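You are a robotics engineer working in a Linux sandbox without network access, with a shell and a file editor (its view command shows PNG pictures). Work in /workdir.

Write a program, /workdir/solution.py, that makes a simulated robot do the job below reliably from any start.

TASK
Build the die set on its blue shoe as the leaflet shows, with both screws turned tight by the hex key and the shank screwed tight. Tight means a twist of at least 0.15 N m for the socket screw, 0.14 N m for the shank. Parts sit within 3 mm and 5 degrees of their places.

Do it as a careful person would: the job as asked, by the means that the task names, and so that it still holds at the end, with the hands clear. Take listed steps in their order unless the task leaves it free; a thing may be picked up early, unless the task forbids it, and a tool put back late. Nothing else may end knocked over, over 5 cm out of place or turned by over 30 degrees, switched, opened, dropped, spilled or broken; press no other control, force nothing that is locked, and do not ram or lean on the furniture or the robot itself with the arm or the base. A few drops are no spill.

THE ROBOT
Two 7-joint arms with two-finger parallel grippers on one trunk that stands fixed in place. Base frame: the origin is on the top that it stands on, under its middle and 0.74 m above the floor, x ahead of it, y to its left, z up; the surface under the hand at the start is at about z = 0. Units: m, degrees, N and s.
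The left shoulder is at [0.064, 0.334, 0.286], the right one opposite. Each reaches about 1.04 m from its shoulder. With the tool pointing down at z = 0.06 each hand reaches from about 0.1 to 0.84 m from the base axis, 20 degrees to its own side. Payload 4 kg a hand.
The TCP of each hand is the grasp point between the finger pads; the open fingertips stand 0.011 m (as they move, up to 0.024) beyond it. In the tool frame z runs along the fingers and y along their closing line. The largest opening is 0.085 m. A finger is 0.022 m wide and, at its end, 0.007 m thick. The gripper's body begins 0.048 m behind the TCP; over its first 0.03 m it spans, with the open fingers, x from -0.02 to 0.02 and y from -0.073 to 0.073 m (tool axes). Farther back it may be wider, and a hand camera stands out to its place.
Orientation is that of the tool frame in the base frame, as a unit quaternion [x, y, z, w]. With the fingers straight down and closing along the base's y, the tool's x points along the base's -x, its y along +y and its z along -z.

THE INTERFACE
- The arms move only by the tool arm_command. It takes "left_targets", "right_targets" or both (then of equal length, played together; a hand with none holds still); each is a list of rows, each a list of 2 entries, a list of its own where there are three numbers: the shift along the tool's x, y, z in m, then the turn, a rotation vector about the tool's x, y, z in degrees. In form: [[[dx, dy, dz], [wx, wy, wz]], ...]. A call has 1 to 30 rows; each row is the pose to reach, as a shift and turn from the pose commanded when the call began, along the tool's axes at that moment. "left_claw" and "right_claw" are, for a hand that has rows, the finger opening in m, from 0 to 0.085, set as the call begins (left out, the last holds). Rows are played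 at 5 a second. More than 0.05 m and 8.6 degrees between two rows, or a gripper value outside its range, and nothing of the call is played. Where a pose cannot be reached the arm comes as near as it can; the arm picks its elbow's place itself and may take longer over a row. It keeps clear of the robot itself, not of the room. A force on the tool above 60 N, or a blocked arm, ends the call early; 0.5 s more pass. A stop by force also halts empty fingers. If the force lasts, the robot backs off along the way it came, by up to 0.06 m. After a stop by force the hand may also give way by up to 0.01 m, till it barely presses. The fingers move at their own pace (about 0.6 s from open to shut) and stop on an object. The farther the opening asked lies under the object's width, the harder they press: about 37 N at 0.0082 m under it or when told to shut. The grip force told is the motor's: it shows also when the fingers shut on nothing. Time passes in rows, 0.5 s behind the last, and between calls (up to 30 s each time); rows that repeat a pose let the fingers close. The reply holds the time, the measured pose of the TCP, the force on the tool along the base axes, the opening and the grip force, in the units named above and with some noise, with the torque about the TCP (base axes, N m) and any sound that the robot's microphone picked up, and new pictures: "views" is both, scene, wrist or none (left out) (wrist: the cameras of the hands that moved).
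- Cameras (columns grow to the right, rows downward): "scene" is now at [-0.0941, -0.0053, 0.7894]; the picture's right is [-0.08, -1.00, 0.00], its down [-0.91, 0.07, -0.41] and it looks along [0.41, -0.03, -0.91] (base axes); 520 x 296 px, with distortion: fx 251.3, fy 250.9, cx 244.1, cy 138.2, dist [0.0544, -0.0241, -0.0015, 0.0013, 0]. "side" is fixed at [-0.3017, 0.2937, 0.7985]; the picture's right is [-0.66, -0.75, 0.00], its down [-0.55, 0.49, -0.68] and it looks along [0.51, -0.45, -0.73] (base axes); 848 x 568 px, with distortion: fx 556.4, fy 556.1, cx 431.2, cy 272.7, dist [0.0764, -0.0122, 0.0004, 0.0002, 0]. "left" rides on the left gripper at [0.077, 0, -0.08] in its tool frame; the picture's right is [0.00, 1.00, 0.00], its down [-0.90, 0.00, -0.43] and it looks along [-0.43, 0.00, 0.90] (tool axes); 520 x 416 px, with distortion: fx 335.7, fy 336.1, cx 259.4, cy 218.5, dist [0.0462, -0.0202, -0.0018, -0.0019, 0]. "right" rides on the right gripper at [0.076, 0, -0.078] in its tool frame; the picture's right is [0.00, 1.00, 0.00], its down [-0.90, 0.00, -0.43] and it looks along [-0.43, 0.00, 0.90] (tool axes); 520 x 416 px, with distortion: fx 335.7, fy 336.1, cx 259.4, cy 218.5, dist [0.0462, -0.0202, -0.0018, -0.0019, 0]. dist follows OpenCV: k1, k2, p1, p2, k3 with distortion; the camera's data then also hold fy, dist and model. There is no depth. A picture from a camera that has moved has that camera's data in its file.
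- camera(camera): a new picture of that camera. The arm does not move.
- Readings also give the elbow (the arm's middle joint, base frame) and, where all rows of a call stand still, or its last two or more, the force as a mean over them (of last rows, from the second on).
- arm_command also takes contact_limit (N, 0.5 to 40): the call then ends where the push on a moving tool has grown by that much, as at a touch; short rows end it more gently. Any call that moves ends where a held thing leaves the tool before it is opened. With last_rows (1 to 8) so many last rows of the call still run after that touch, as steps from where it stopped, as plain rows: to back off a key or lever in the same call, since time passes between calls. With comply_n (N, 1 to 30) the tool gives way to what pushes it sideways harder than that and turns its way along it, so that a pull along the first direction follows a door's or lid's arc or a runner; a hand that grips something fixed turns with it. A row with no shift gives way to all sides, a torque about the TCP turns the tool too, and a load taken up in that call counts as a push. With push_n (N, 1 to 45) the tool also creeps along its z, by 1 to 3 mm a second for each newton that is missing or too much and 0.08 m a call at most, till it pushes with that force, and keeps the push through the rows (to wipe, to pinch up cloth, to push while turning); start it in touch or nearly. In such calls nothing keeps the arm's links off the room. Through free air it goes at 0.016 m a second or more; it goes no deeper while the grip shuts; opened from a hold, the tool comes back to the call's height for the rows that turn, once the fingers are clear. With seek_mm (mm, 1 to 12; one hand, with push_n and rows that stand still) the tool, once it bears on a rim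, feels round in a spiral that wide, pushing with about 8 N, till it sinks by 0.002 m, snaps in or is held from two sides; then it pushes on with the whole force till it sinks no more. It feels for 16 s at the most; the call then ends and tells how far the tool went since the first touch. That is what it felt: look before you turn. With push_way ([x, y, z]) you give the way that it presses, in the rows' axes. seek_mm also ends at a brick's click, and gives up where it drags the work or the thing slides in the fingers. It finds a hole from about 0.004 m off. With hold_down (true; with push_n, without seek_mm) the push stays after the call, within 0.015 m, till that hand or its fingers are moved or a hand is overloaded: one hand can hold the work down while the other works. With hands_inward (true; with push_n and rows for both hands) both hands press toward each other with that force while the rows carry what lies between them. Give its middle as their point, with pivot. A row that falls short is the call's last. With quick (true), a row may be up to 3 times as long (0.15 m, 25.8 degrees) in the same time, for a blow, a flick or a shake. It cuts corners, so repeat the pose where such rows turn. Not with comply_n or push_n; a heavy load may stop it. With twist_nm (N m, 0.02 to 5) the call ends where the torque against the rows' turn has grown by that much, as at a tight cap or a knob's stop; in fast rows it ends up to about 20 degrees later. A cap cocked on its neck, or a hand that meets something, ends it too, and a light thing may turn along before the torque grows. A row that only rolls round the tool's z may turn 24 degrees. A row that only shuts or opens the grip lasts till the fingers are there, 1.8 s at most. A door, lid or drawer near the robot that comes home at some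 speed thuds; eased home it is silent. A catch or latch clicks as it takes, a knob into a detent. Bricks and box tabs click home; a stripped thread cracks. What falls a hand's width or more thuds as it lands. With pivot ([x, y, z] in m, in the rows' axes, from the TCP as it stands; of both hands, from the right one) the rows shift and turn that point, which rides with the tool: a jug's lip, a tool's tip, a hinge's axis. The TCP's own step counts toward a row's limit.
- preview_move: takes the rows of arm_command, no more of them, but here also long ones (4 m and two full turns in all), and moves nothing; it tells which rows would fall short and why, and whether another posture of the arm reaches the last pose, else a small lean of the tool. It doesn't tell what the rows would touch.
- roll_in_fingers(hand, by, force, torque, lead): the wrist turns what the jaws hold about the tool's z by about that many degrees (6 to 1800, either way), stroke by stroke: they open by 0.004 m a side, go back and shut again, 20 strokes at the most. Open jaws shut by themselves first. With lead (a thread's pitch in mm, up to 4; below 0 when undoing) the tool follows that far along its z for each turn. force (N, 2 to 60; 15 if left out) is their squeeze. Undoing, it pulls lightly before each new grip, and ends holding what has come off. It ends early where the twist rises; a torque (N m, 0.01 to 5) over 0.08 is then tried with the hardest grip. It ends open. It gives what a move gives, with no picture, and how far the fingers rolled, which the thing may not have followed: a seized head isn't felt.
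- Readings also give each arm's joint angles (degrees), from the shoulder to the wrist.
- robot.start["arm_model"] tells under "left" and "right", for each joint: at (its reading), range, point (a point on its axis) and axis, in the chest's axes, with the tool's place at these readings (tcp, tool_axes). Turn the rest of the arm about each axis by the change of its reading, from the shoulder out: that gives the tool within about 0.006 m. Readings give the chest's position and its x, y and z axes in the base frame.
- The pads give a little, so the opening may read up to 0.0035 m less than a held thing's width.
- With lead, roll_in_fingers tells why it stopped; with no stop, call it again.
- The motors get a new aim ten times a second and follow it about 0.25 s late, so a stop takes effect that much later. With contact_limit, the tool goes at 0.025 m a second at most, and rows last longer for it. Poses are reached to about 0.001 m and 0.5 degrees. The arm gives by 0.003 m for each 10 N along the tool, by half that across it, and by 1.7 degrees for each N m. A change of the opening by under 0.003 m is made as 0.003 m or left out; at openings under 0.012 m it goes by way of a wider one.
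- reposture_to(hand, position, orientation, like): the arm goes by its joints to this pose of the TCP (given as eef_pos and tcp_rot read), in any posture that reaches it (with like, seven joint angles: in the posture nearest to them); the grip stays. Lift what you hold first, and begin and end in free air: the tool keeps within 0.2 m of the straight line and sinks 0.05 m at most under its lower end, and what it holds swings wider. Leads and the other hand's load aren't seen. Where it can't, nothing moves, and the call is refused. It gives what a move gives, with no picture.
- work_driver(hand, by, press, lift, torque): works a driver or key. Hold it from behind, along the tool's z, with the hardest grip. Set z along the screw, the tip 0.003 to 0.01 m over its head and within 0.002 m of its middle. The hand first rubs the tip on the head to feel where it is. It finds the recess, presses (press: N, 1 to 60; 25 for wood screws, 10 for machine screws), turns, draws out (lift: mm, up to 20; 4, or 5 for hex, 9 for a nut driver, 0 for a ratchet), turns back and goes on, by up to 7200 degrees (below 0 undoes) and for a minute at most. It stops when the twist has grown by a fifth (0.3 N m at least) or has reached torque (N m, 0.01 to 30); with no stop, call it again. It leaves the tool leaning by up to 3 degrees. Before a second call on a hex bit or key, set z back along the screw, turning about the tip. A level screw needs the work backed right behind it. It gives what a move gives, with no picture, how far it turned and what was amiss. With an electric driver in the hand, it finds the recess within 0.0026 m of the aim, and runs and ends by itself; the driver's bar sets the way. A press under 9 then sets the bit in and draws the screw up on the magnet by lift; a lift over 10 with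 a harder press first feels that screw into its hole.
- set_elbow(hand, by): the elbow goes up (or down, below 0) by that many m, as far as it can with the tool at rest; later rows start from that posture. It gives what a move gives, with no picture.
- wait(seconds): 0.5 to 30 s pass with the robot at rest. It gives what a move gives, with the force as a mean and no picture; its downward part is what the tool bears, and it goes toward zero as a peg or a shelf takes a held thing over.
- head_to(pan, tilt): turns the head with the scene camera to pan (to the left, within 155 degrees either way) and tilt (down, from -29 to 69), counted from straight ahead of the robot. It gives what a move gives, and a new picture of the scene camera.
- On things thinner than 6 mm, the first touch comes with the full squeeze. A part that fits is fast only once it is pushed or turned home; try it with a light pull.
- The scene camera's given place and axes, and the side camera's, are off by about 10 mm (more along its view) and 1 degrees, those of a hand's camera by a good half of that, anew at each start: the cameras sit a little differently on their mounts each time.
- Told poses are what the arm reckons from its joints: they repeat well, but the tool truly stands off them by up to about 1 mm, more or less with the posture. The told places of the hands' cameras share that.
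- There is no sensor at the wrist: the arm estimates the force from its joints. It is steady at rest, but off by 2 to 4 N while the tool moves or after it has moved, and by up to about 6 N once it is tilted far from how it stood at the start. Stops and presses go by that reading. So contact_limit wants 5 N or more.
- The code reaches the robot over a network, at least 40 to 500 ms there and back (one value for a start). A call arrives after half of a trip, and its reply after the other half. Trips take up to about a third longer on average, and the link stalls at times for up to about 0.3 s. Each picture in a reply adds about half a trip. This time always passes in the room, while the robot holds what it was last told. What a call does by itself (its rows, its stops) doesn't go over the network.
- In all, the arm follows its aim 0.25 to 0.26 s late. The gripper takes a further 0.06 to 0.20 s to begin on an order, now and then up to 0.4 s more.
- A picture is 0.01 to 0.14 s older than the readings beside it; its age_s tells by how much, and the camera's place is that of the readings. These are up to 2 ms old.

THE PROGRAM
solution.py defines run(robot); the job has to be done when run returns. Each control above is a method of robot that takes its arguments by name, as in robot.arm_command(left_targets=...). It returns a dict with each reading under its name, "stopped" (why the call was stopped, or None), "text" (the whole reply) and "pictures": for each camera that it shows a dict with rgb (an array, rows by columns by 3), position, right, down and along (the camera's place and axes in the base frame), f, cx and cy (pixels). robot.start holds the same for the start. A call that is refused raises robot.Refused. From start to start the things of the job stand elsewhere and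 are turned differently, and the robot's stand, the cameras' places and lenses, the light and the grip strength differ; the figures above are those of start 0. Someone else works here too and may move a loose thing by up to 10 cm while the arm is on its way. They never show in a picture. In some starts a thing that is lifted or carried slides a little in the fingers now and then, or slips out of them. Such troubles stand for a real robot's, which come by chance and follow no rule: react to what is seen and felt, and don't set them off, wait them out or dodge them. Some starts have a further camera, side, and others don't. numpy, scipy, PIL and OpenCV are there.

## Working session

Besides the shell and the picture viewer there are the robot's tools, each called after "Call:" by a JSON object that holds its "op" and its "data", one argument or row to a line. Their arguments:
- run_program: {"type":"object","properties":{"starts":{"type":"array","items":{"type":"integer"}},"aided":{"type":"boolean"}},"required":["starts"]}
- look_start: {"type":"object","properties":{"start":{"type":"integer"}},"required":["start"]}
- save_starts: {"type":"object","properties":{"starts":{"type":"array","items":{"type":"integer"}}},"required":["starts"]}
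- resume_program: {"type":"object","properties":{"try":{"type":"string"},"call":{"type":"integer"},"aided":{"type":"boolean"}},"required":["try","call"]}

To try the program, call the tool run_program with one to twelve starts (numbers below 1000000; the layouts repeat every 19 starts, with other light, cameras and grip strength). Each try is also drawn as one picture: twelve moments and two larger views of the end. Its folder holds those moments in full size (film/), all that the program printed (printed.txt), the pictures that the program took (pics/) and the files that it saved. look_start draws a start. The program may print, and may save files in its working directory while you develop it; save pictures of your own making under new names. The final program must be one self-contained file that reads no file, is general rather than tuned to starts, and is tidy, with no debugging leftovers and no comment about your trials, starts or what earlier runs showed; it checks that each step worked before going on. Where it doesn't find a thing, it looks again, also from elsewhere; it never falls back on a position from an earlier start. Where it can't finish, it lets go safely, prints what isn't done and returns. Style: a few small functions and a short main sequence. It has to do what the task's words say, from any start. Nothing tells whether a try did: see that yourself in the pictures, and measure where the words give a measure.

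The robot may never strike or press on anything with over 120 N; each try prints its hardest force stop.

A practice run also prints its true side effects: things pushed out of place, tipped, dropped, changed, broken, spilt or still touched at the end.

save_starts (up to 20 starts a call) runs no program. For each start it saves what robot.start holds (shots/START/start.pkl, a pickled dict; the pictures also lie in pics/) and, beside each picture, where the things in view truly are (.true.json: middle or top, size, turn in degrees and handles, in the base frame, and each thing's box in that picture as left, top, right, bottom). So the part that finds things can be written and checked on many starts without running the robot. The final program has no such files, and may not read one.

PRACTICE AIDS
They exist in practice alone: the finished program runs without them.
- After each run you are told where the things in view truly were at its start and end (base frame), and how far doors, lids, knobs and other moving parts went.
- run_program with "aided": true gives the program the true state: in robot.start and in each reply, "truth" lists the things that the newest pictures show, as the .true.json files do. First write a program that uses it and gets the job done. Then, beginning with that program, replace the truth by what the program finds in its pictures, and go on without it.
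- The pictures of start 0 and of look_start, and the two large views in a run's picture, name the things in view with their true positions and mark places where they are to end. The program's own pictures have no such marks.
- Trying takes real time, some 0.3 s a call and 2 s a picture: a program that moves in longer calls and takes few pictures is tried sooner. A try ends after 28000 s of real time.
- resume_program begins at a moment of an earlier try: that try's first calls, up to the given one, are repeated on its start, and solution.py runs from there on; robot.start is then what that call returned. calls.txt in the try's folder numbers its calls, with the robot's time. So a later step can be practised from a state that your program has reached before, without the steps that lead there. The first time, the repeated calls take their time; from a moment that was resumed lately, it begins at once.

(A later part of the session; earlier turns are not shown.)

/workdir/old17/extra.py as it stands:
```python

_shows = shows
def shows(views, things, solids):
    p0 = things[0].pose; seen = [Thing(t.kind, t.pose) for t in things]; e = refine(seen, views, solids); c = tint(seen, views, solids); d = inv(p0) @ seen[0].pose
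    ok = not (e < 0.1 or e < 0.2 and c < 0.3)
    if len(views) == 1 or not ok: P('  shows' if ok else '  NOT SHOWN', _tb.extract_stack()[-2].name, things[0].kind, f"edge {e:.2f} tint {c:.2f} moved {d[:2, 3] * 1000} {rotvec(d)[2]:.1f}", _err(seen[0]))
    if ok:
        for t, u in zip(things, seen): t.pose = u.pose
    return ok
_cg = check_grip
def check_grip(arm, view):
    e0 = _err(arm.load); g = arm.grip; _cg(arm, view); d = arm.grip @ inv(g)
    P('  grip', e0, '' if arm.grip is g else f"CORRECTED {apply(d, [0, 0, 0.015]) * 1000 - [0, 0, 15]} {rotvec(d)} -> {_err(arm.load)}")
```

```bash
cd /workdir; cat dev/d_bench.py
```

```text
# ---------------------------------------------------------------- the bench

HEAD_POST = [rod(104, 0, 80), slab(180, 60, 78, 110, 8, at=(-20, 0)),
             link(np.array([0.03, 0, 0.1]), np.array([-0.09, 0, 0.8]), 0.028)]
# From the shoe as it stands at first: the wall, the shelf on it, and the tins and cartons under that.
BACK = [slab(3000, 100, 0, 2000, at=(0, 520)), slab(3000, 200, 725, 1000, at=(0, 380)),
        slab(3000, 150, 0, 210, at=(0, 395))]
ANYTHING = slab(1100, 560, 0, 125, at=(0, -50))
RACKS = {"thin pillar": [slab(150, 36, 0, 23, at=(56, 0)), slab(196, 24, 0, 8, at=(56, 0))],
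         "hex key": [slab(130, 36, 0, 34, at=(-36, 0)), slab(176, 24, 0, 8, at=(-36, 0))]}
STOCK = ["hex key", "spring", "spring", "stripper plate", "top plate", "die block", "thick pillar", "thin pillar",
         "shank", "screw", "screw", "punch", "bush"]


class Bench:
    """What is known of the things on the bench, and the two arms that work at it."""

    def __init__(self, robot):
        self.robot, self.arms = robot, [Arm(robot, "left"), Arm(robot, "right")]
        self.fixed, self.racks = list(HEAD_POST), {}
        self.loose, self.die, self.glimpses = [], [], []
        self.frame = self.leaflet = self.stand = self.handled = None
        self.working = self.arms[0]

    @property
    def idle(self):
        return self.arms[self.working is self.arms[0]]

    def solids(self, *but):
        things = [thing for thing in self.loose + self.die if thing not in but]
        return self.fixed + sum(self.racks.values(), []) + [solid for thing in things for solid in thing.solids]

    def obstacles(self, arm, *but):
        """What is in an arm's way once it is the working one."""
        other, pose = (self.idle, self.idle.pose) if arm is self.working else (self.working, self.working.home)
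        return self.solids(*but) + other.solids(pose, other.posture(pose)[1])

    def view(self, camera, picture=None):
        picture = picture or self.robot.camera(camera=camera)["pictures"][camera]
        blockers = [solid for arm in self.arms for solid in arm.solids(arm.pose, arm.elbow)]
        for arm in self.arms:
            if arm.name == camera:
                return View(picture, blockers, arm.pose @ arm.camera, arm.mount)
        return View(picture, blockers, camera_pose(picture))

    def try_to_go(self, arm, goal):
        self.use(arm)
        return arm.is_at(goal, 0.001) or arm.travel(goal, self.obstacles(arm))

    def go(self, arm, goal):
        if not self.try_to_go(arm, goal):
            raise Trouble(f"the {arm.name} arm has no clear way")

    def use(self, arm):
        """Sends the other arm home."""
        if self.working is not arm:
            self.go(self.working, self.working.home)
            self.working = arm

    def send_idle(self, goals):
        """Brings the idle arm to the first of the goals that it can reach, clear of the working hand as that turns."""
        arm = self.working
        solids = self.solids() + arm.solids(arm.pose, arm.elbow) + placed(arm.pose, [rod(280, -170, 0)])
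        if not any(room(self.idle, goal, 0, OPEN, solids) > 0.003 and self.idle.travel(goal, solids) for goal in goals):
            raise Trouble(f"the {self.idle.name} arm has no clear way")

    def dismiss_idle(self):
        if not self.idle.is_at(self.idle.home, 0.01):
            self.send_idle([self.idle.home])


def find_bearings(bench):
    """Finds the shoe with the head camera: the bench is laid out square to it."""
    area, view = Area(shift(0.05, -0.5), (300, 500)), bench.view("scene", bench.robot.start["pictures"]["scene"])
    for pan in (0, 25, -25, None):
        shoe = find("shoe", [view], [], area)
        if shoe:
            bench.frame = shoe.pose @ turn(z=0 if shoe.pose[0, 1] > 0 else 180)
            bench.fixed += placed(bench.frame, BACK)
            return
        if pan is not None:
            view = bench.view("scene", bench.robot.head_to(pan=pan, tilt=60)["pictures"]["scene"])
    raise Trouble("the shoe was not found")


def spread_arms(bench):
    """Gives each arm a home out to its side, as far as the wall allows, and sends it there. An arm near the wall
    is not to wind its wrist far, for it would then swing its elbow out."""
    solids = bench.fixed + placed(bench.frame, [ANYTHING, slab(1100, 200, 0, 265, at=(0, 385))])
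    for arm in sorted(bench.arms, key=lambda arm: -abs(arm.pose[1, 3])):
        if distance(arm.shoulder, placed(bench.frame, BACK[:1])) < 0.5:
            arm.winding = 130
        bearing, *_, spin = arm.polar(arm.pose @ turn(z=0.6 * arm.wound))
        arm.move(arm.unpolar(bearing, 0.38, 0.32, spin=spin), OPEN)
        arm.raise_elbow()
        arm.face_front()
        if not any(arm.travel(arm.unpolar(bearing * arm.side, 0.38, 0.32), solids)
                   for bearing in (70, 45, 20, 0, -10, -20, -30)):
            raise Trouble(f"the {arm.name} arm has no room")
        arm.home = arm.pose


def find_leaflet(bench):
    bench.leaflet = Thing("leaflet", bench.frame @ shift(y=0.29))
    reply = bench.robot.head_to(pan=heading(bench.leaflet.middle), tilt=55)
    fit_leaflet(bench.leaflet, [bench.view("scene", reply["pictures"]["scene"])], 0.14, 12)


def sweep(bench, arm, offset):
    """Pictures from above of all that lies on an arm's side of the bench."""
    poses, rings = [], [(0.36, 0.26, 0, -20), (0.32, 0.27)]
    for bearing in (40, 5, -30, -60, -85):
        poses += [arm.unpolar((bearing + offset) * arm.side, *ring) for ring in rings]
        rings.reverse()
    if arm.mount is None:
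        place = (*bench.frame[:2, 3], 0.17)
        poses += [downward(place, heading(place - arm.shoulder) + spin * arm.side, pitch)
                  for spin, pitch in ((95, -12), (0, 0), (-95, 0))]
    bench.use(arm)
    arm.fingers(OPEN)
    views = [bench.view(arm.name) for pose in poses if bench.try_to_go(arm, pose)]
    if arm.mount is None:
        arm.mount = calibrate(views)
    return views


def look_again(bench, flat, views):
    """Looks closely round the place where a thing was last handled, for it may have fallen on others there.
    Tells that thing or the one found flat on the bench, whichever the views show more plainly."""
    arm, place = bench.working, bench.handled.middle * [1, 1, 0] + UP * 0.04
    poses = [downward(place, heading(place - arm.shoulder) + spin, -15) @ shift(z=-0.16) for spin in (100, 0, -100, 50, -50)]
    close = list(islice((bench.view(arm.name) for pose in poses if bench.try_to_go(arm, pose)), 3))
    fixed = bench.solids(*bench.loose, *bench.die)
    fallen = len(close) > 1 and find_fallen(bench.handled.kind, close, bench.loose + bench.die, fixed, place)
    plain = [refine([thing], views + close, bench.solids(), 0.001, 1) if thing else 0 for thing in (flat, fallen)]
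    return fallen if plain[1] > max(plain[0] - 0.02, 0.17) else flat


def take_stock(bench, views):
    """Brings what is known of the things up to date with the views; tells the kinds that are missing."""
    area = Area(bench.frame @ shift(-0.58, -0.34), (580, 295))
    if not bench.die or not shows(views, bench.die, bench.solids(*bench.die)):
        shoe = find("shoe", views, bench.fixed, area)
        if not shoe:
            return ["shoe"]
        step = shoe.pose @ inv(bench.die[0].pose) if bench.die else None
        bench.die = [shoe] + [Thing(thing.kind, step @ thing.pose) for thing in bench.die[1:]]
    bench.loose = [thing for thing in bench.loose if shows(views, [thing], bench.solids(thing))]
    missing = []
    for kind, count in Counter(STOCK).items():
        for _ in range(count - sum(thing.kind == kind for thing in bench.loose + bench.die)):
            thing = find(kind, views, bench.solids(), area)
            if bench.handled and bench.handled.kind == kind:
                thing = look_again(bench, thing, views)
            if not thing:
                missing.append(kind)
                continue
            bench.loose.append(thing)
            if kind in RACKS and kind not in bench.racks and thing.upright:
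                bench.racks[kind] = placed(shift(*thing.pose[:2, 3]) @ turn(*rotvec(bench.frame)), RACKS[kind])
    return missing


def survey(bench):
    """Looks the bench over, and again from elsewhere while something is missing."""
    views, bench.glimpses, fixed = bench.glimpses, [], bench.fixed
    for offset in (0, -15):
        if not bench.die:
            unsure = placed(bench.leaflet.pose @ shift(0, -0.02, 0.01), bench.leaflet.shape.solids)
            bench.fixed = fixed + unsure + placed(bench.frame, [ANYTHING])
        for arm in sorted(bench.arms, key=lambda arm: arm is not bench.working):
            views += sweep(bench, arm, offset)
        if not bench.die:
            fit_leaflet(bench.leaflet, views, 0.04, 4)
            fixed = fixed + [solid._replace(half=solid.half + [0.01, 0.002, 0]) for solid in bench.leaflet.solids]
        bench.fixed = fixed
        if not take_stock(bench, views):
            return


# ---------------------------------------------------------------- taking and setting down

# Where a thing is held: how far up its axis, how wide it is there, and how far the fingers reach below that (mm).
HOLDS = {"die block": (8, 48, 6), "bush": (12, 20, 4.5), "stripper plate": (6, 48, 4.5), "screw": (42, 13, 5.5),
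         "thin pillar": (85, 16, 10), "thick pillar": (85, 20, 10), "spring": (38, 30, 10), "top plate": (6, 40, 4.5),
         "punch": (51, 16, 8), "shank": (43, 20, 14), "hex key": (108, 16, 20)}
ON_SHAFT, LEANING = (64, 6.3), (-20, -30, -40, 40, 50, 60)
PLAY, LIFT, HOVER, STAND_DEPTH = 0.009, 0.045, 0.012, 0.029
Grasp = namedtuple("Grasp", "pick grip hold width bother")
Plan = namedtuple("Plan", "arm grasp opening goal")


def closings(thing, anyhow):
    """How the fingers can close on a thing: the height on its axis and the width there (mm), and the tool's yaw."""
    height, width = ON_SHAFT if thing.kind == "hex key" and thing.lying else HOLDS[thing.kind][:2]
    if not thing.lying and not thing.shape.symmetry:
        return [(height, width, yaw) for yaw in range(0, 360, 15)]
    ways, length = [(height, width, 0)] + [(height, 60, 90)] * (width == 48), thing.height / MM
    if anyhow and thing.lying:
        ways += [(length / 2, length, 90)] * int(length < 70)
        for height in (0.55 * length, 0.2 * length):
            body = min(thing.shape.solids, key=lambda solid: distance(UP * height * MM, [solid]))
            ways.append((height, 2 * body.half[1] / MM, 0))
    along = heading(thing.pose[:, 2 if thing.lying else 0])
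    return [(height, width, along + yaw + flip) for height, width, yaw in ways for flip in (0, 180)]


def grasps(thing, pitches, anyhow):
    """Tool poses with the lowest corner of the pads just under a hold, or less far if the thing lies on others.
    A rod that is only to be got out of a tight place may also be taken askew, so that the closing fingers turn it,
    or with the hand leaning to one side."""
    twists = list(product((0, 20, -20), (0, 10, -10))) if anyhow and thing.lying else [(0, 0)]
    lean, depths = swing(UP, thing.pose[:3, 2] if thing.upright else UP), range(1 + thing.perched)
    for (height, width, yaw), pitch, (skew, roll), shallow in product(closings(thing, anyhow), pitches, twists, depths):
        point, corner = apply(thing.pose, UP * height * MM), [-0.011 * np.sign(pitch), 0, fingertip(width * MM)]
        under = min(HOLDS[thing.kind][2] * MM, point[2] - 0.0005 - 0.00025 * abs(roll))
        under = min(under / 2, 0.4 * width * MM) if shallow else under
        hand = (shift(*point) @ lean @ turn(z=yaw) @ shift(corner[0] * np.cos(np.radians(2 * pitch)), 0, -under)
                @ turn(x=180 + roll) @ turn(y=pitch) @ shift(*np.negative(corner)))
        pose = thing.pose if thing.pose[2, 2] > -0.9 else shift(*thing.pose[:3, 3]) @ turn(z=yaw + 90) @ turn(x=180)
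        bother = abs(skew) / 2 + abs(roll) * (4 if width < 12 else 1) + 5 * (width != HOLDS[thing.kind][1]) + 15 * shallow
        if not (roll and width > 25):
            pick = shift(*point) @ turn(z=skew) @ shift(*-point) @ hand
            yield Grasp(pick, inv(hand) @ pose, height * MM, width * MM, bother)


def span(thing, grasp):
    """How wide the fingers have to be to come down round a thing."""
    points = np.concatenate([skin(solid, 0.004) for solid in thing.solids])
    own = apply(inv(grasp.pick), points - np.outer([0, 0.005, 0.01, 0.02], UP)[:, None])
    between = (abs(own[..., 0]) < 0.013) & (own[..., 2] < fingertip(grasp.width) + 0.002)
    return 2 * abs(own[..., 1][between]).max(initial=grasp.width / 2)


def awkwardness(arm, pose):
    """Leaning is awkward, most of all with the camera low; so are a wound wrist and a long or short reach.
    After a mishap chance has a say, so that another way is tried."""
    lean, (_, reach, *_, spin) = np.degrees(np.arcsin(pose[2, 0])), arm.polar(pose)
    return (lean ** 2 / (40 if lean > 0 else 20) + abs(spin) / 10 + 60 * abs(reach - 0.42) + 300 * max(reach - 0.6, 0)
            + 8 * max(arm.retries - 1, 0) * CHANCE.random())


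def room(arm, pose, rise, opening, solids):
    """How much room the hand has at a pose and straight above it; none if the arm cannot be there."""
    poses = line(shift(z=rise + 0.01) @ pose, pose, 0.015)
    if min(arm.slack(pose), arm.slack(poses[0])) < 2:
        return 0.0
    return arm.clearance(poses, outline(opening), solids)


def plans(bench, thing, goals, rise, pitches, anyhow=False):
    """The ways to take a thing and bring it, from rise above, down to one of the goals; the easiest first."""
    def cost(arm, grasp):
        lean = np.degrees(np.arcsin((goals[0] @ inv(grasp.grip))[2, 0]))
        return (awkwardness(arm, grasp.pick) + lean ** 2 / (40 if lean > 0 else 10) + grasp.bother
                + 10 * (arm is not bench.working))

    picks = [(arm, grasp) for grasp in grasps(thing, pitches, anyhow) for arm in bench.arms
             if (goals[0] @ inv(grasp.grip))[2, 2] < -0.2 and arm.slack(grasp.pick) > 2]
    picks.sort(key=lambda pick: cost(*pick))
    solids, measured = {arm: bench.obstacles(arm, thing) for arm in bench.arms}, {}
    for (least, most), (index, (arm, grasp)) in product([(0.006, 9), (0.002, 0.006), (-9, 0.002)], enumerate(picks)):
        if index not in measured:
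            opening = span(thing, grasp) + PLAY - 0.003 * anyhow
            measured[index] = opening, room(arm, grasp.pick, LIFT, opening, solids[arm])
        opening, free = measured[index]
        if free < 0.0005 or not least < free - grasp.bother / 5 * MM <= most:
            continue
        for goal in sorted(goals, key=lambda goal: awkwardness(arm, goal @ inv(grasp.grip))):
            place = goal @ inv(grasp.grip)
            if room(arm, place, rise, grasp.width + PLAY, solids[arm]) > 0.001:
                load = outline(grasp.width, placed(grasp.grip, thing.shape.solids))
                carry = arm.route(shift(z=LIFT) @ grasp.pick, shift(z=rise) @ place, load, solids[arm])
                if carry:
                    yield Plan(arm, grasp, opening, goal), carry + [place]
                    break


def choose(bench, *task):
    """The easiest plan that the robot can follow, or None."""
    for plan, carry in islice(plans(bench, *task), 25):
        arm, pick = plan.arm, plan.grasp.pick
        bench.use(arm)
        way = arm.route(arm.pose, shift(z=LIFT) @ pick, outline(plan.opening), bench.obstacles(arm))
        if way and arm.can_follow(way + [pick], carry):
            return plan
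    return None


def close_on(arm, pick, width, kind):
    """Comes down from over a thing and grips it; for a thin one the fingertips go right down to the bench."""
    opening = arm.opening
    arm.move(shift(z=LIFT * 0.8) @ pick)
    if arm.feel(shift(z=-0.0025 * (width < 0.012)) @ pick, 9) and arm.pose[2, 3] > pick[2, 3] + 0.0025:
        raise Trouble(f"the fingers met something on their way to the {kind}")
    arm.fingers(0)
    if not max(width - 0.004, 0.003) < arm.opening < opening - 0.004:
        raise Trouble(f"the fingers missed the {kind}")


def take(bench, thing, plan):
    arm, grasp, before = plan.arm, plan.grasp, thing.pose
    arm.fingers(plan.opening)
    bench.go(arm, shift(z=LIFT) @ grasp.pick)
    bench.loose.remove(thing)
    bench.handled, views = thing, [bench.view(arm.name)]
    if not shows(views, [thing], bench.solids()):
        bench.glimpses = views
        raise Trouble(f"the {thing.kind} is not where it was")
    if thing.kind == "hex key" and thing.upright:
        bench.stand = shift(*(thing.pose if bench.stand is None else bench.stand)[:3, 3]) @ turn(*rotvec(thing.pose))
    pick = thing.pose @ inv(before) @ grasp.pick
    close_on(arm, pick, grasp.width, thing.kind)
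    miss = inv(arm.pose) @ pick
    arm.load, arm.hold = thing, grasp.hold
    arm.grip = shift(*miss[:3, 3] * [1, 0, 1]) @ turn(y=rotvec(miss)[1]) @ grasp.grip
    arm.move(shift(z=LIFT) @ arm.pose, step=0.015)


def let_go(arm, rise=LIFT):
    """Opens the fingers and lifts them; from under the key's handle they first draw back."""
    back = 0.04 * (arm.load is not None and arm.load.kind == "hex key" and not by_handle(arm))
    arm.load = None
    arm.fingers(arm.opening + PLAY)
    if back:
        arm.move(arm.pose @ shift(z=-back), step=0.02)
    arm.move(shift(z=rise) @ arm.pose, step=0.02)


def by_handle(arm):
    """Whether the hand holds the key by its handle, which hides the shaft from that hand's camera."""
    return arm.load.kind == "hex key" and arm.hold > 0.1


def check_grip(arm, views):
    """Corrects the grip if the views show that the load has slid or swung in the fingers."""
    pads = shift(*apply(arm.load.pose, UP * arm.hold)) @ turn(z=heading(arm.pose[:, 1]) - 90)
    held, slid = copies([arm.load] * 2)
    freedom, least = ((1, 0, 1, 1, 1, 0), 0.1) if by_handle(arm) else ((0, 0, 1, 0, 1, 0), 0.18)
    if fit([slid], views, [], pads, freedom, 0.01, 12) > max(fit([held], views, [], pads, freedom, 0.001, 1) + 0.02, least):
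        arm.load.pose = slid.pose
    elif by_handle(arm):
        arm.load.pose = held.pose
    arm.grip = inv(arm.pose) @ arm.load.pose


def bring(bench, arm, goals, rise):
    """Brings the load to that height over the first of the goals that it can be put at; tells which."""
    for goal in goals:
        pose = goal @ inv(arm.grip)
        if (room(arm, pose, rise, arm.opening + PLAY, bench.obstacles(arm)) > 0
                and bench.try_to_go(arm, shift(z=rise) @ pose)):
            return goal
    raise Trouble(f"the {arm.load.kind} cannot be brought to its place")


def easiest(arm, goals):
    return sorted(goals, key=lambda goal: awkwardness(arm, goal @ inv(arm.grip)))


def hover(bench, arm, goal, height):
    """Brings the load to that height over a goal, and tells the view from there. That shows how the load sits in
    the fingers, but for a screw, which it sees end on, and for the key's shaft under its handle."""
    bench.go(arm, shift(z=height) @ goal @ inv(arm.grip))
    view = bench.view(arm.name)
    if arm.load.kind != "screw" and not by_handle(arm):
        check_grip(arm, [view])
    return view


def line_up(bench, arm, seat, height):
    """Brings the load over a seat (a pose in the shoe's frame) and tells where that truly is, by a look at the shoe
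    from there or, if the load hides it, from beside."""
    for aside in (0, 0.06, -0.06):
        goal = shift(*arm.pose[:3, 1] * aside) @ bench.die[0].pose @ seat
        view = hover(bench, arm, goal, height + HOVER)
        if shows([view], bench.die, bench.solids(*bench.die) + arm.load.solids):
            goal = bench.die[0].pose @ seat
            if aside:
                bench.go(arm, shift(z=height + HOVER) @ goal @ inv(arm.grip))
            return goal
    raise Trouble("the shoe is not where it was")


def post_idle_arm(bench):
    """Brings the idle arm from its home to where its camera sees the die from the side."""
    idle, middle = bench.idle, apply(bench.die[0].pose, UP * 0.1)
    if idle.is_at(idle.home, 0.01):
        posts = [downward(middle, yaw, pitch) @ shift(z=-back)
                 for yaw, pitch, back in product(range(0, 360, 15), (65, -35), (0.2, 0.25, 0.3))]
        bench.send_idle(sorted(posts, key=lambda post: 300 * norm(post[:3, 3] - middle) - idle.slack(post)))


def line_up_key(bench, arm, seat):
    """Lines the key up with a seat on the die. On the way the idle arm looks at it from the side, before and after
    a quarter turn, to measure how it sits in the fingers; and so again as long as it is found to have slid."""
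    for _ in range(6):
        bench.go(arm, shift(z=HOVER) @ bench.die[0].pose @ seat @ turn(z=-90) @ inv(arm.grip))
        post_idle_arm(bench)
        first, turned, tip = bench.view(bench.idle.name), arm.pose, arm.grip[:3, 3]
        goal = line_up(bench, arm, seat, 0)
        second, die = bench.view(bench.idle.name), copies(bench.die)
        refine(die, [second], bench.solids(*bench.die) + arm.load.solids)
        agree = bench.die[0].pose @ inv(die[0].pose)
        first.carry(arm.pose @ inv(turned) @ agree)
        second.carry(agree)
        check_grip(arm, [first, second])
        if norm(arm.grip[:3, 3] - tip) < 0.0017:
            break
    return goal


def sink(arm, goal, depth, free, firm=False, seek=False):
    """Lowers the load into a guide of that depth till it is free above the goal; backs out if it does not get there."""
    def left():
        return arm.load.pose[2, 3] - goal[2, 3]

    def tool(height):
        return shift(z=height) @ goal @ inv(arm.grip)

    arm.move(tool(depth + 0.005), step=0.005)
    arm.feel(tool(free or -0.003), 8, 0.004)
    if seek and left() > depth - 0.0015:
        arm.push(12, seek_mm=3)
    if free + 0.0015 < left() < depth - 0.0015:
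        arm.feel(shift(z=free - left() - 0.003) @ arm.pose, 30 if firm else 12, 0.003)
    if left() < free + 0.003:
        return True
    arm.move(shift(z=depth + HOVER - left()) @ arm.pose, step=0.01)
    return False


def scatter(count):
    """A shift that spirals outward with the count, to try beside a place that was missed."""
    return turn(z=137.5 * count) @ shift(0.0006 * np.sqrt(max(count, 0))) @ turn(z=-137.5 * count)


def lower(bench, arm, goal):
    """Lowers the load from just over a goal till it bears, and lets go."""
    thing = arm.load
    arm.feel(shift(z=-0.002) @ goal @ inv(arm.grip), 7, 0.003)
    thing.pose = shift(*thing.pose[:2, 3], goal[2, 3]) @ turn(*rotvec(goal))
    bench.loose.append(thing)
    let_go(arm)


def stow_key(bench, arm):
    for attempt in range(9):
        stand, rise = bench.stand @ scatter(attempt - 1), STAND_DEPTH + HOVER
        if by_handle(arm):
            over = shift(*apply(bench.die[0].pose, UP * 0.065))
            line_up_key(bench, arm, inv(bench.die[0].pose) @ over @ turn(z=45 - arm.polar(over @ inv(arm.grip))[5]))
            if not bench.try_to_go(arm, shift(z=rise) @ stand @ inv(arm.grip)):
                bench.dismiss_idle()
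        goal = bring(bench, arm, [stand @ turn(z=yaw) for yaw in (0, 20, -20, 180, 160, -160)], rise)
        hover(bench, arm, goal, rise)
        if sink(arm, goal, STAND_DEPTH, 0.012):
            return lower(bench, arm, goal)
    raise Trouble("the hex key does not go into its stand")


def set_down(bench, arm, goal):
    hover(bench, arm, goal, LIFT)
    lower(bench, arm, goal)


def open_places(bench, thing, tilt):
    """Poses for a thing with that tilt at a few open places on the bench, the roomiest and nearest first."""
    grid = apply(bench.frame, list(product(np.arange(-0.36, 0.37, 0.02), np.arange(-0.18, 0.15, 0.02), [0.01])))
    free = np.minimum(distance(grid, bench.solids(thing) + [arm.base for arm in bench.arms]), 0.11)
    reach = np.min([norm((grid - arm.shoulder)[:, :2], axis=1) for arm in bench.arms], axis=0)
    worth = np.where((free > 0.05) & (reach > 0.28), free - 0.08 * norm(grid - thing.middle, axis=1), -1)
    spots = [thing.middle]
    for index in np.argsort(-worth):
        if worth[index] > -1 and len(spots) < 7 and norm(grid[index] - spots, axis=1).min() > 0.06:
            spots.append(grid[index])
    return [[resting(thing.kind, spot, yaw, tilt).pose for yaw in range(0, 360, 30)] for spot in spots[1:]]


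def take_for(bench, thing, goals, rise, pitches):
    """Takes a thing so that it can be brought down to one of the goals, if need be by way of an open place."""
    plan, start = choose(bench, thing, goals, rise, pitches), thing.pose
    for poses in [] if plan or thing.kind == "hex key" and thing.upright else open_places(bench, thing, thing.rest):
        stops = []
        for thing.pose in poses:
            stops += [thing.pose for _ in islice(plans(bench, thing, goals, rise, pitches), 2, 3)]
        thing.pose = start
        detour = stops and choose(bench, thing, stops, LIFT, range(-40, 61, 10), True)
        if detour:
            take(bench, thing, detour)
            set_down(bench, detour.arm, detour.goal)
            plan = choose(bench, thing, goals, rise, pitches)
            break
    if not plan:
        raise Trouble(f"the {thing.kind} cannot be reached")
    take(bench, thing, plan)
    return plan


def pick_out(bench, kind):
    """The loose thing of that kind that has the most room round it."""
    things = [thing for thing in bench.loose if thing.kind == kind]
    if not things:
        raise Trouble(f"the {kind} was not found")
    return max(things, key=lambda thing: distance(thing.middle, bench.solids(thing)))


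def pick_up_key(bench):
    """Puts the key back in its stand if it lies on the bench."""
    key = pick_out(bench, "hex key")
    if key.lying:
        plan = take_for(bench, key, [bench.stand, bench.stand @ turn(z=180)], LIFT, LEANING)
        bench.stand = plan.goal
        stow_key(bench, plan.arm)


def fetch(bench, kind, goals, rise):
    """Takes a thing of that kind for one of the goals, and tells the plan. What stands on its head is laid down first.
    Of what lies on its side, thin pins go in from a leaning hand; the rest is stood up first."""
    thing = pick_out(bench, kind)
    if not thing.upright and not thing.lying:
        plan = take_for(bench, thing, sum(open_places(bench, thing, 86), []), LIFT, LEANING)
        set_down(bench, plan.arm, plan.goal)
    if thing.lying and kind in ("screw", "punch"):
        return take_for(bench, thing, goals, rise, LEANING)
    if thing.lying:
        plan = take_for(bench, thing, sum(open_places(bench, thing, 0), []), LIFT, LEANING)
        set_down(bench, plan.arm, plan.goal)
    return take_for(bench, thing, goals, rise, (0,) if kind in ("hex key", "shank") else (0, 15, -15, 30, -30, 40))
```

```bash
cd /workdir; cat dev/e_build.py
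```

```text
# ---------------------------------------------------------------- building the die

STROKE, PRESS, SCREW_TWIST, SHANK_TWIST = 248, 7, 0.33, 0.3
SEATED_SCREW = 0.01


def sits(bench, arm, thing):
    """Whether a part is seen in its place, from where the hand is or else from above."""
    yaw = heading(thing.middle - arm.shoulder)
    for pose in [arm.pose] + [downward(thing.middle + UP * 0.12, yaw + spin) for spin in (0, 90, -90)]:
        seen = Thing(thing.kind, thing.pose)
        if (bench.try_to_go(arm, pose) and shows([bench.view(arm.name)], [seen], bench.solids(thing), 0.2)
                and norm(seen.middle - thing.middle) < (0.0016 if thing.kind == "screw" else 0.003)):
            return True
    return False


def fit_part(bench, kind, place, entry, free=0.0):
    """Puts a part's foot at a place on the shoe. It meets its guide at the height entry, and is let go
    from free above its place (mm)."""
    depth, free = (entry - place[2]) * MM, free * MM
    above = shift(z=free) @ bench.die[0].pose @ shift(*np.array(place) * MM)
    goals = [above @ turn(z=yaw) for yaw in range(0, 360, KINDS[kind].symmetry or 20)]
    plan = fetch(bench, kind, goals, depth - free + HOVER)
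    arm = plan.arm
    goal = bring(bench, arm, [plan.goal] + easiest(arm, goals), depth - free + HOVER)
    seat, firm = inv(bench.die[0].pose) @ shift(z=-free) @ goal, arm.pose[2, 2] < -0.8
    with suppress(Slip):  # from right over its place it may well drop into it
        if not any(sink(arm, line_up(bench, arm, seat, depth), depth, free, firm, attempt) for attempt in range(4)):
            raise Trouble(f"the {kind} does not go in")
    let_go(arm, max(depth, LIFT))
    bench.die.append(Thing(kind, bench.die[0].pose @ seat))
    if not sits(bench, arm, bench.die[-1]):
        bench.die.pop()
        raise Trouble(f"the {kind} is not in its place")


def reach_over(bench, place, opening):
    """Brings a hand, pointing down, to just over a place on the die; tells the arm and its pose at that place."""
    for arm in sorted(bench.arms, key=lambda arm: arm is not bench.working):
        bench.use(arm)
        arm.fingers(opening)
        poses = [downward(apply(bench.die[0].pose, place), yaw) for yaw in range(0, 360, 30)]
        for pose in sorted(poses, key=lambda pose: awkwardness(arm, pose)):
            before = bench.die[0].pose
            if (room(arm, shift(z=0.004) @ pose, LIFT, opening, bench.obstacles(arm)) > 0.002
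                    and bench.try_to_go(arm, shift(z=LIFT) @ pose)):
                if not shows([bench.view(arm.name)], bench.die, bench.solids(*bench.die)):
                    raise Trouble("the shoe is not where it was")
                return arm, bench.die[0].pose @ inv(before) @ pose
    raise Trouble("the die cannot be reached")


def press_bush(bench):
    """Presses the bush flush with the die block, with the shut fingertips."""
    bench.die[-1].pose = bench.die[0].pose @ shift(z=0.02)
    arm, flush = reach_over(bench, UP * (0.036 + fingertip(0)), 0)
    arm.move(shift(z=0.022) @ flush)
    arm.feel(shift(z=-0.002) @ flush, 10, 0.003)
    arm.push(45)
    arm.push(5, 4)
    if arm.pose[2, 3] > flush[2, 3] + 0.0015:
        raise Trouble("the bush does not go home")
    arm.move(shift(z=LIFT) @ arm.pose)


def slant(arm):
    """By how many degrees the load's axis is off the fingers'."""
    return np.degrees(np.arccos(min(-arm.grip[2, 2], 1)))


def aim_key(bench, head):
    """Brings the key over a screw's head (a pose in the shoe's frame), wound back for a stroke, and tells where the
    head is. A key that has tilted or crept far in the fingers is taken anew from its stand."""
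    for _ in range(6):
        pose = bench.die[0].pose @ head
        if not bench.working.load:
            pick_up_key(bench)
            fetch(bench, "hex key", [pose @ turn(z=yaw) for yaw in range(0, 360, 20)], HOVER + 0.005)
        arm = bench.working
        goal = line_up_key(bench, arm, head @ turn(z=STROKE / 2 - arm.polar(pose @ inv(arm.grip))[5]))
        if slant(arm) < 15 and norm(apply(arm.grip, UP * arm.hold) - UP * 0.004) < 0.009:
            return goal
        stow_key(bench, arm)
    raise Trouble("the hex key does not stay straight in the fingers")


def straighten_key(arm):
    """Swings the hand, with an eased grip, about the key's handle till it is in line with the key, which the screw
    holds by its tip."""
    handle = apply(arm.grip, UP * arm.hold)
    grip = shift(*handle) @ swing(arm.grip[:3, 2], -UP) @ shift(*-handle) @ arm.grip
    arm.move(shift(z=0.0015) @ arm.pose)
    arm.fingers(arm.opening - 0.001)
    arm.move(arm.load.pose @ inv(grip), step=0.0002)
    arm.grip = grip
    arm.fingers(0)


def turn_key(arm, goal, screw):
    """Sets the key on a screw's head and, if it has not missed that, makes one stroke under a light press.
    Tells whether the screw was felt to be tight."""
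    def sunk():
        return SEATED_SCREW + screw.height - arm.load.pose[2, 3]

    arm.move(shift(z=0.004) @ goal @ inv(arm.grip), step=0.005)
    arm.push(PRESS, 14)
    if sunk() > 0.0065:
        return False
    tip = shift(z=arm.load.pose[2, 3] - goal[2, 3]) @ goal
    rows = arm.rows([tip @ turn(z=-angle) @ inv(arm.grip) for angle in np.linspace(0, STROKE, 31)[1:]])
    stopped = arm.command(rows, push_n=PRESS, twist_nm=SCREW_TWIST)
    tight = "torque" in stopped and 0.002 < sunk() < 0.0065 and slant(arm) < 6
    if slant(arm) > 4 and sunk() < 0.0065:
        straighten_key(arm)
    return tight


def drive(bench, screw):
    """Turns a screw with the key till it has twice stopped by its twist. A stroke is a little over four sixths
    of a turn, so that the key drops into the socket again early in the next."""
    head, stops = inv(bench.die[0].pose) @ shift(*screw.pose[:3, 3] + UP * screw.height), 0
    for stroke in range(28):
        goal, arm = aim_key(bench, head @ scatter(stroke - 16)), bench.working
        stops += turn_key(arm, goal, screw)
        arm.move(shift(z=goal[2, 3] + HOVER - arm.load.pose[2, 3]) @ arm.pose, step=0.01)
        if stops == 2:
            screw.pose = shift(z=SEATED_SCREW - screw.pose[2, 3]) @ screw.pose
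            return
    raise Trouble("a screw does not come tight")


def tighten_screws(bench):
    for screw in [thing for thing in bench.die if thing.kind == "screw"]:
        if screw.pose[2, 3] > SEATED_SCREW + 0.001:
            drive(bench, screw)
    if bench.working.load:
        stow_key(bench, bench.working)
    bench.dismiss_idle()
    pick_up_key(bench)


def screw_on_shank(bench):
    arm, pick = reach_over(bench, UP * (0.117 + fingertip(0.02)), 0.02 + PLAY)
    close_on(arm, pick, 0.02, "shank")
    arm.push(4, 4)
    replies = (arm.read(arm.robot.roll_in_fingers(hand=arm.name, by=1440, force=20, torque=SHANK_TWIST, lead=2))
               for _ in range(4))
    if not any("rose to the torque" in reply["text"] for reply in replies):
        raise Trouble("the shank does not come tight")
    arm.move(shift(z=LIFT) @ arm.pose, step=0.02)
    bench.die[-1].pose = shift(z=0.083 - bench.die[-1].pose[2, 3]) @ bench.die[-1].pose
    if not sits(bench, arm, bench.die[-1]):
        raise Trouble("the shank is not in its place")


STEPS = {
    "die block": (fit_part, "die block", (0, 0, 20), 42),
    "bush": (fit_part, "bush", (0, 0, 33), 36, 0.5),
    "pressing the bush": (press_bush,),
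    "stripper plate": (fit_part, "stripper plate", (0, 0, 36), 42),
    "first screw": (fit_part, "screw", (*TAPPED[0], 17), 48, 11),
    "second screw": (fit_part, "screw", (*TAPPED[1], 17), 48, 11),
    "tightening the screws": (tighten_screws,),
    "thin pillar": (fit_part, "thin pillar", (-56, 0, 3), 20),
    "thick pillar": (fit_part, "thick pillar", (56, 0, 3), 20),
    "first spring": (fit_part, "spring", (-56, 0, 20), 103),
    "second spring": (fit_part, "spring", (56, 0, 20), 103),
    "top plate": (fit_part, "top plate", (0, 0, 70), 103),
    "punch": (fit_part, "punch", (0, 0, 44), 90.5, 6),
    "shank": (fit_part, "shank", (0, 0, 88), 96.5),
    "screwing the shank tight": (screw_on_shank,),
}


def free_hand(bench):
    """Backs the working hand out upward, and sets down what it still holds."""
    arm = bench.working
    load, arm.load = arm.load, None
    if load:
        arm.fingers(0)
    if not load or arm.opening < 0.003:
        return let_go(arm, max(0.15 - arm.pose[2, 3], 0.01))
    arm.load = load
    arm.move(shift(z=max(0.115 - arm.load.pose[2, 3], 0.005)) @ arm.pose, step=0.015)
    if arm.load.kind == "hex key":
        return stow_key(bench, arm)
    goals = [goal for tilt in arm.load.shape.rests for poses in open_places(bench, arm.load, tilt)
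             for goal in easiest(arm, poses)]
    set_down(bench, arm, bring(bench, arm, goals, LIFT))


def carry_out(bench, name):
    """Does a step; after a mishap frees the hand, looks the bench over and tries again."""
    action, *details = STEPS[name]
    for attempt in range(7):
        for arm in bench.arms:
            arm.retries = attempt
        try:
            if attempt:
                free_hand(bench)
                survey(bench)
            return action(bench, *details)
        except (Trouble, bench.robot.Refused) as trouble:
            reason = trouble
    raise Trouble(reason)


def withdraw(bench):
    try:
        free_hand(bench)
        bench.dismiss_idle()
        bench.go(bench.working, bench.working.home)
    except (Trouble, bench.robot.Refused) as trouble:
        print(f"The hand could not be withdrawn: {trouble}.")


def run(robot):
    bench, left = Bench(robot), list(STEPS)
    try:
        find_bearings(bench)
        spread_arms(bench)
        find_leaflet(bench)
        survey(bench)
        while left:
            carry_out(bench, left[0])
            left.pop(0)
    except (Trouble, robot.Refused) as trouble:
        print(f"Stopped because {trouble}. Not done: {', '.join(left)}.")
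    withdraw(bench)
```

```bash
cd /workdir; cat dev/wrap.py dev/extra.py; grep -n TROUBLE runs/024_start20/log.txt | head -30; wc -l runs/024_start20/log.txt
```

```text
# ================================================================ development wrapper (not part of the final file)
import pickle as _pk, time as _time, traceback as _tb, re as _re
np.set_printoptions(precision=1, suppress=True, linewidth=200)
_NAMES = {'die shoe': 'shoe', 'die bush': 'bush', 'die spring': 'spring', 'socket screw': 'screw'}
_S = dict(n=0, t=0.0, truth=[], bench=None, recs=[], quiet=False)
def P(*a): print(f"[{_S['n']} {_S['t']:.0f}s]", *a, file=open('log.txt', 'a'))
def _special(text):
    return ' | '.join(l for l in text.split('\n') if l.strip() and not _re.match(r'^(time_s|left_|right_|left joints|right joints|chest |head pan|truth|\s|New picture|Picture)', l))[:420]
class _Robot:
    def __init__(s, robot): s.r = robot; s.start = robot.start; s.Refused = robot.Refused
    def __getattr__(s, name):
        f = getattr(s.r, name)
        def call(**k):
            try: r = f(**k)
            except Exception as e:
                _S['n'] += 1; P('REFUSED', name, str(e)[:300]); raise
            _S['n'] += 1; _S['t'] = r.get('time_s', _S['t'])
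            if r.get('pictures') and 'truth' in r: _S['truth'] = r['truth']
            opts = {a: b for a, b in k.items() if 'targets' not in a and a != 'push_way'}
            hand = k.get('hand') or ('left' if 'left_targets' in k else 'right')
            if name == 'preview_move':
                if 'fall short' in r['text']: P('preview:', r['text'][:200].replace('\n', ' '))
            elif name not in ('camera', 'set_elbow', 'head_to') and (r.get('stopped') or set(opts) - {hand + '_claw'} or opts.get(hand + '_claw') == 0 or 'sound' in r['text'].lower()):
                b = _S['bench']; a = b.arms[hand == 'right']; ld = ''
                if a.load:
                    p = shift(*r[hand + '_eef_pos']); p[:3, :3] = Rotation.from_quat(r[hand + '_tcp_rot']).as_matrix()
                    q = inv(b.die[0].pose) @ p @ a.grip; ld = f"load {q[:3, 3] * 1000} tilt {np.degrees(np.arccos(min(q[2, 2], 1))):.1f}"
                P(' ', name[:8], hand[0], ' '.join(f'{x[:7]}={y}' for x, y in opts.items() if x != 'hand'), f"z={r[hand + '_eef_pos'][2] * 1000:.1f} F={np.array(r[hand + '_force'])}{f" T={r[hand + '_torque'][2]:.2f}" if 'twist_nm' in k else ''} w={r[hand + '_grip_width'] * 1000:.1f}", ld, _special(r['text']))
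            return r
        return call
def _err(thing):
    c = [t for t in _S['truth'] if _NAMES.get(t['name'], t['name']) == thing.kind]
    if not c: return ''
    t = min(c, key=lambda t: norm(thing.middle - t['centre']))
    return f"err {(thing.middle - t['centre']) * 1000} tilt {t['tilt']}" + (f" yaw {(heading(thing.pose[:, 0]) - t['yaw'] + 90) % 180 - 90:.1f}" if thing.shape.symmetry else '')
def _state(b): return dict(die=[(t.kind, t.pose) for t in b.die], loose=[(t.kind, t.pose) for t in b.loose], fixed=[tuple(s) for s in b.fixed], racks={k: [tuple(s) for s in v] for k, v in b.racks.items()}, frame=b.frame, stand=b.stand, working=b.arms.index(b.working),
                           arms=[dict(home=a.home, mount=a.mount, grip=a.grip, hold=a.hold, pose=a.pose, elbow=a.elbow, opening=a.opening, load=(a.load.kind, a.load.pose) if a.load else None) for a in b.arms], n=_S['n'], truth=_S['truth'])
def _restore(b, st):
    b.die = [Thing(*t) for t in st['die']]; b.loose = [Thing(k, p @ turn(z=90 * (abs(p[2, 0]) > 0.5))) for k, p in st['loose']]; b.fixed = [Solid(*s) for s in st['fixed']]
    b.racks = {k: [Solid(*s) for s in v] for k, v in st['racks'].items()}; b.frame = st['frame']; b.stand = st.get('stand') if 'hold' in st['arms'][0] else None; b.working = b.arms[st['working']]
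    for a, d in zip(b.arms, st['arms']):
        a.home, a.mount, a.grip, a.pose, a.elbow, a.opening = d['home'], d['mount'], d['grip'], d['pose'], d['elbow'], d['opening']
        a.hold = d.get('hold')
        a.load = None if d['load'] is None else b.loose.pop(d['load']) if isinstance(d['load'], int) else Thing(*d['load'])
def _patch(name, after=None, before=None):
    f = globals()[name]
    def g(*a, **k):
        if before: before(*a, **k)
        t0 = _time.process_time(); r = f(*a, **k); _S['cpu'] = _time.process_time() - t0
        if after: after(r, *a, **k)
        return r
    globals()[name] = g
_init = Bench.__init__
def _binit(s, robot): _init(s, robot); _S['bench'] = s
Bench.__init__ = _binit
_view = Bench.view
def _bview(s, camera, picture=None):
    v = _view(s, camera, picture)
    _pk.dump((_S['n'], camera, _tb.extract_stack()[-2].name, _state(s)), open('views.pkl', 'ab')); return v
Bench.view = _bview
def _tinit(s, text): Exception.__init__(s, text); P('TROUBLE', text)
Trouble.__init__ = _tinit
def _before_step(b, name):
    _pk.dump(_state(b), open(f"state_{name.replace(' ', '_')}.pkl", 'wb')); P('==', name)
    if name == STOP_AT: raise SystemExit
_patch('carry_out', before=_before_step)
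_patch('take_stock', lambda r, b, v: P('stock: missing', r, len(v), 'views', f"{_S['cpu']:.0f}s", '; '.join(f"{t.kind} {t.middle[:2] * 1000}" + ('' if t.upright else ' L') for t in b.die[:1] + b.loose)))
_patch('choose', lambda p, b, t, *a: P(' choose', t.kind, f"{_S['cpu']:.1f}s", p and f"{p.arm.name} w {p.grasp.width * 1000:.0f} bother {p.grasp.bother} pitch {np.degrees(np.arcsin(p.grasp.pick[2, 0])):.0f} spin {p.arm.polar(p.grasp.pick)[5]:.0f} -> pitch {np.degrees(np.arcsin((p.goal @ inv(p.grasp.grip))[2, 0])):.0f} spin {p.arm.polar(p.goal @ inv(p.grasp.grip))[5]:.0f}"))
exec(EXTRA)
_run = run
def run(robot):
    try:
        if RESUME:
            st = _pk.load(open(f"/workdir/runs/{RESUME[0]}/state_{RESUME[1].replace(' ', '_')}.pkl", 'rb')); _S['n'] = st['n']
            first = _pk.load(open(f"/workdir/runs/{RESUME[0]}/start.pkl", 'rb')); _pk.dump(first, open('start.pkl', 'wb'))
            r = _Robot(robot); r.start = first; b = Bench(r); _restore(b, st)
            names = list(STEPS)
            for name in names[names.index(RESUME[1]):]: carry_out(b, name)
            withdraw(b)
        else:
            _pk.dump(dict(robot.start), open('start.pkl', 'wb'))
            _run(_Robot(robot))
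        P('END')
    except SystemExit:
        P('EXIT')
    except Exception:
        P(_tb.format_exc()); print('CRASH', _tb.format_exc()[-300:])
_refine = refine
def refine(*a):
    _S['edges'] = _S.get('edges', [0])[-1:] + [_refine(*a)]; return _S['edges'][-1]
_shows = shows
def shows(views, things, solids, *more):
    p0 = things[0].pose; ok = _shows(views, things, solids, *more); d = inv(p0) @ things[0].pose
    if len(views) == 1 or not ok: P('  shows' if ok else '  NOT SHOWN', _tb.extract_stack()[-2].name, things[0].kind, f"edge {np.array(_S['edges']) * 100} moved {d[:2, 3] * 1000} {rotvec(d)[2]:.1f}", _err(things[0]))
    return ok
_fit = fit
def fit(*a):
    _S['fits'] = _S.get('fits', [0])[-1:] + [_fit(*a)]; return _S['fits'][-1]
_cg = check_grip
def check_grip(arm, views):
    e0 = _err(arm.load); g = arm.grip; _cg(arm, views); d = arm.grip @ inv(g)
    P('  grip', e0, f"fits {np.array(_S['fits']) * 100}", '' if np.allclose(g, arm.grip) else f"CORRECTED foot {(arm.grip - g)[:3, 3] * 1000} {rotvec(d)} -> {_err(arm.load)}", f"tip {arm.grip[:3, 3] * 1000} lean {np.degrees(np.arccos(min(-arm.grip[2, 2], 1))):.1f}" if arm.load.kind == 'hex key' else '')
_patch('spread_arms', lambda r, b: P('spread', [np.round(a.joints) for a in b.arms]))
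_si = Bench.send_idle
def _send(s, goals): _si(s, goals); P('  idle at', s.idle.name, s.idle.polar(s.idle.pose) * [1, 1000, 1000, 1, 1, 1], f'slack {s.idle.slack(s.idle.pose):.0f}')
Bench.send_idle = _send
_patch('find_fallen', lambda t, kind, *a: P('  fallen', kind, f"{_S['cpu']:.0f}s", t and (_err(t), round(np.degrees(np.arccos(t.pose[2, 2]))))))
_patch('look_again', lambda t, b, flat, v: P('  again: flat', flat and _err(flat), np.array(_S['edges']) * 100, '->', 'flat' if t is flat else 'FALLEN'))
9:[88 146s] TROUBLE the die block slipped out of the fingers
28:[181 275s] TROUBLE dropped on purpose
66:[310 477s] TROUBLE the left arm did not get there
68:[313 480s] TROUBLE the left arm did not get there
70:[316 483s] TROUBLE the left arm did not get there
72:[319 485s] TROUBLE the left arm did not get there
74:[322 488s] TROUBLE the left arm did not get there
76:[325 490s] TROUBLE the left arm did not get there
78:[328 493s] TROUBLE the left arm did not get there
79:[328 493s] TROUBLE the left arm did not get there
81:[331 495s] TROUBLE the left arm did not get there
82 runs/024_start20/log.txt
```

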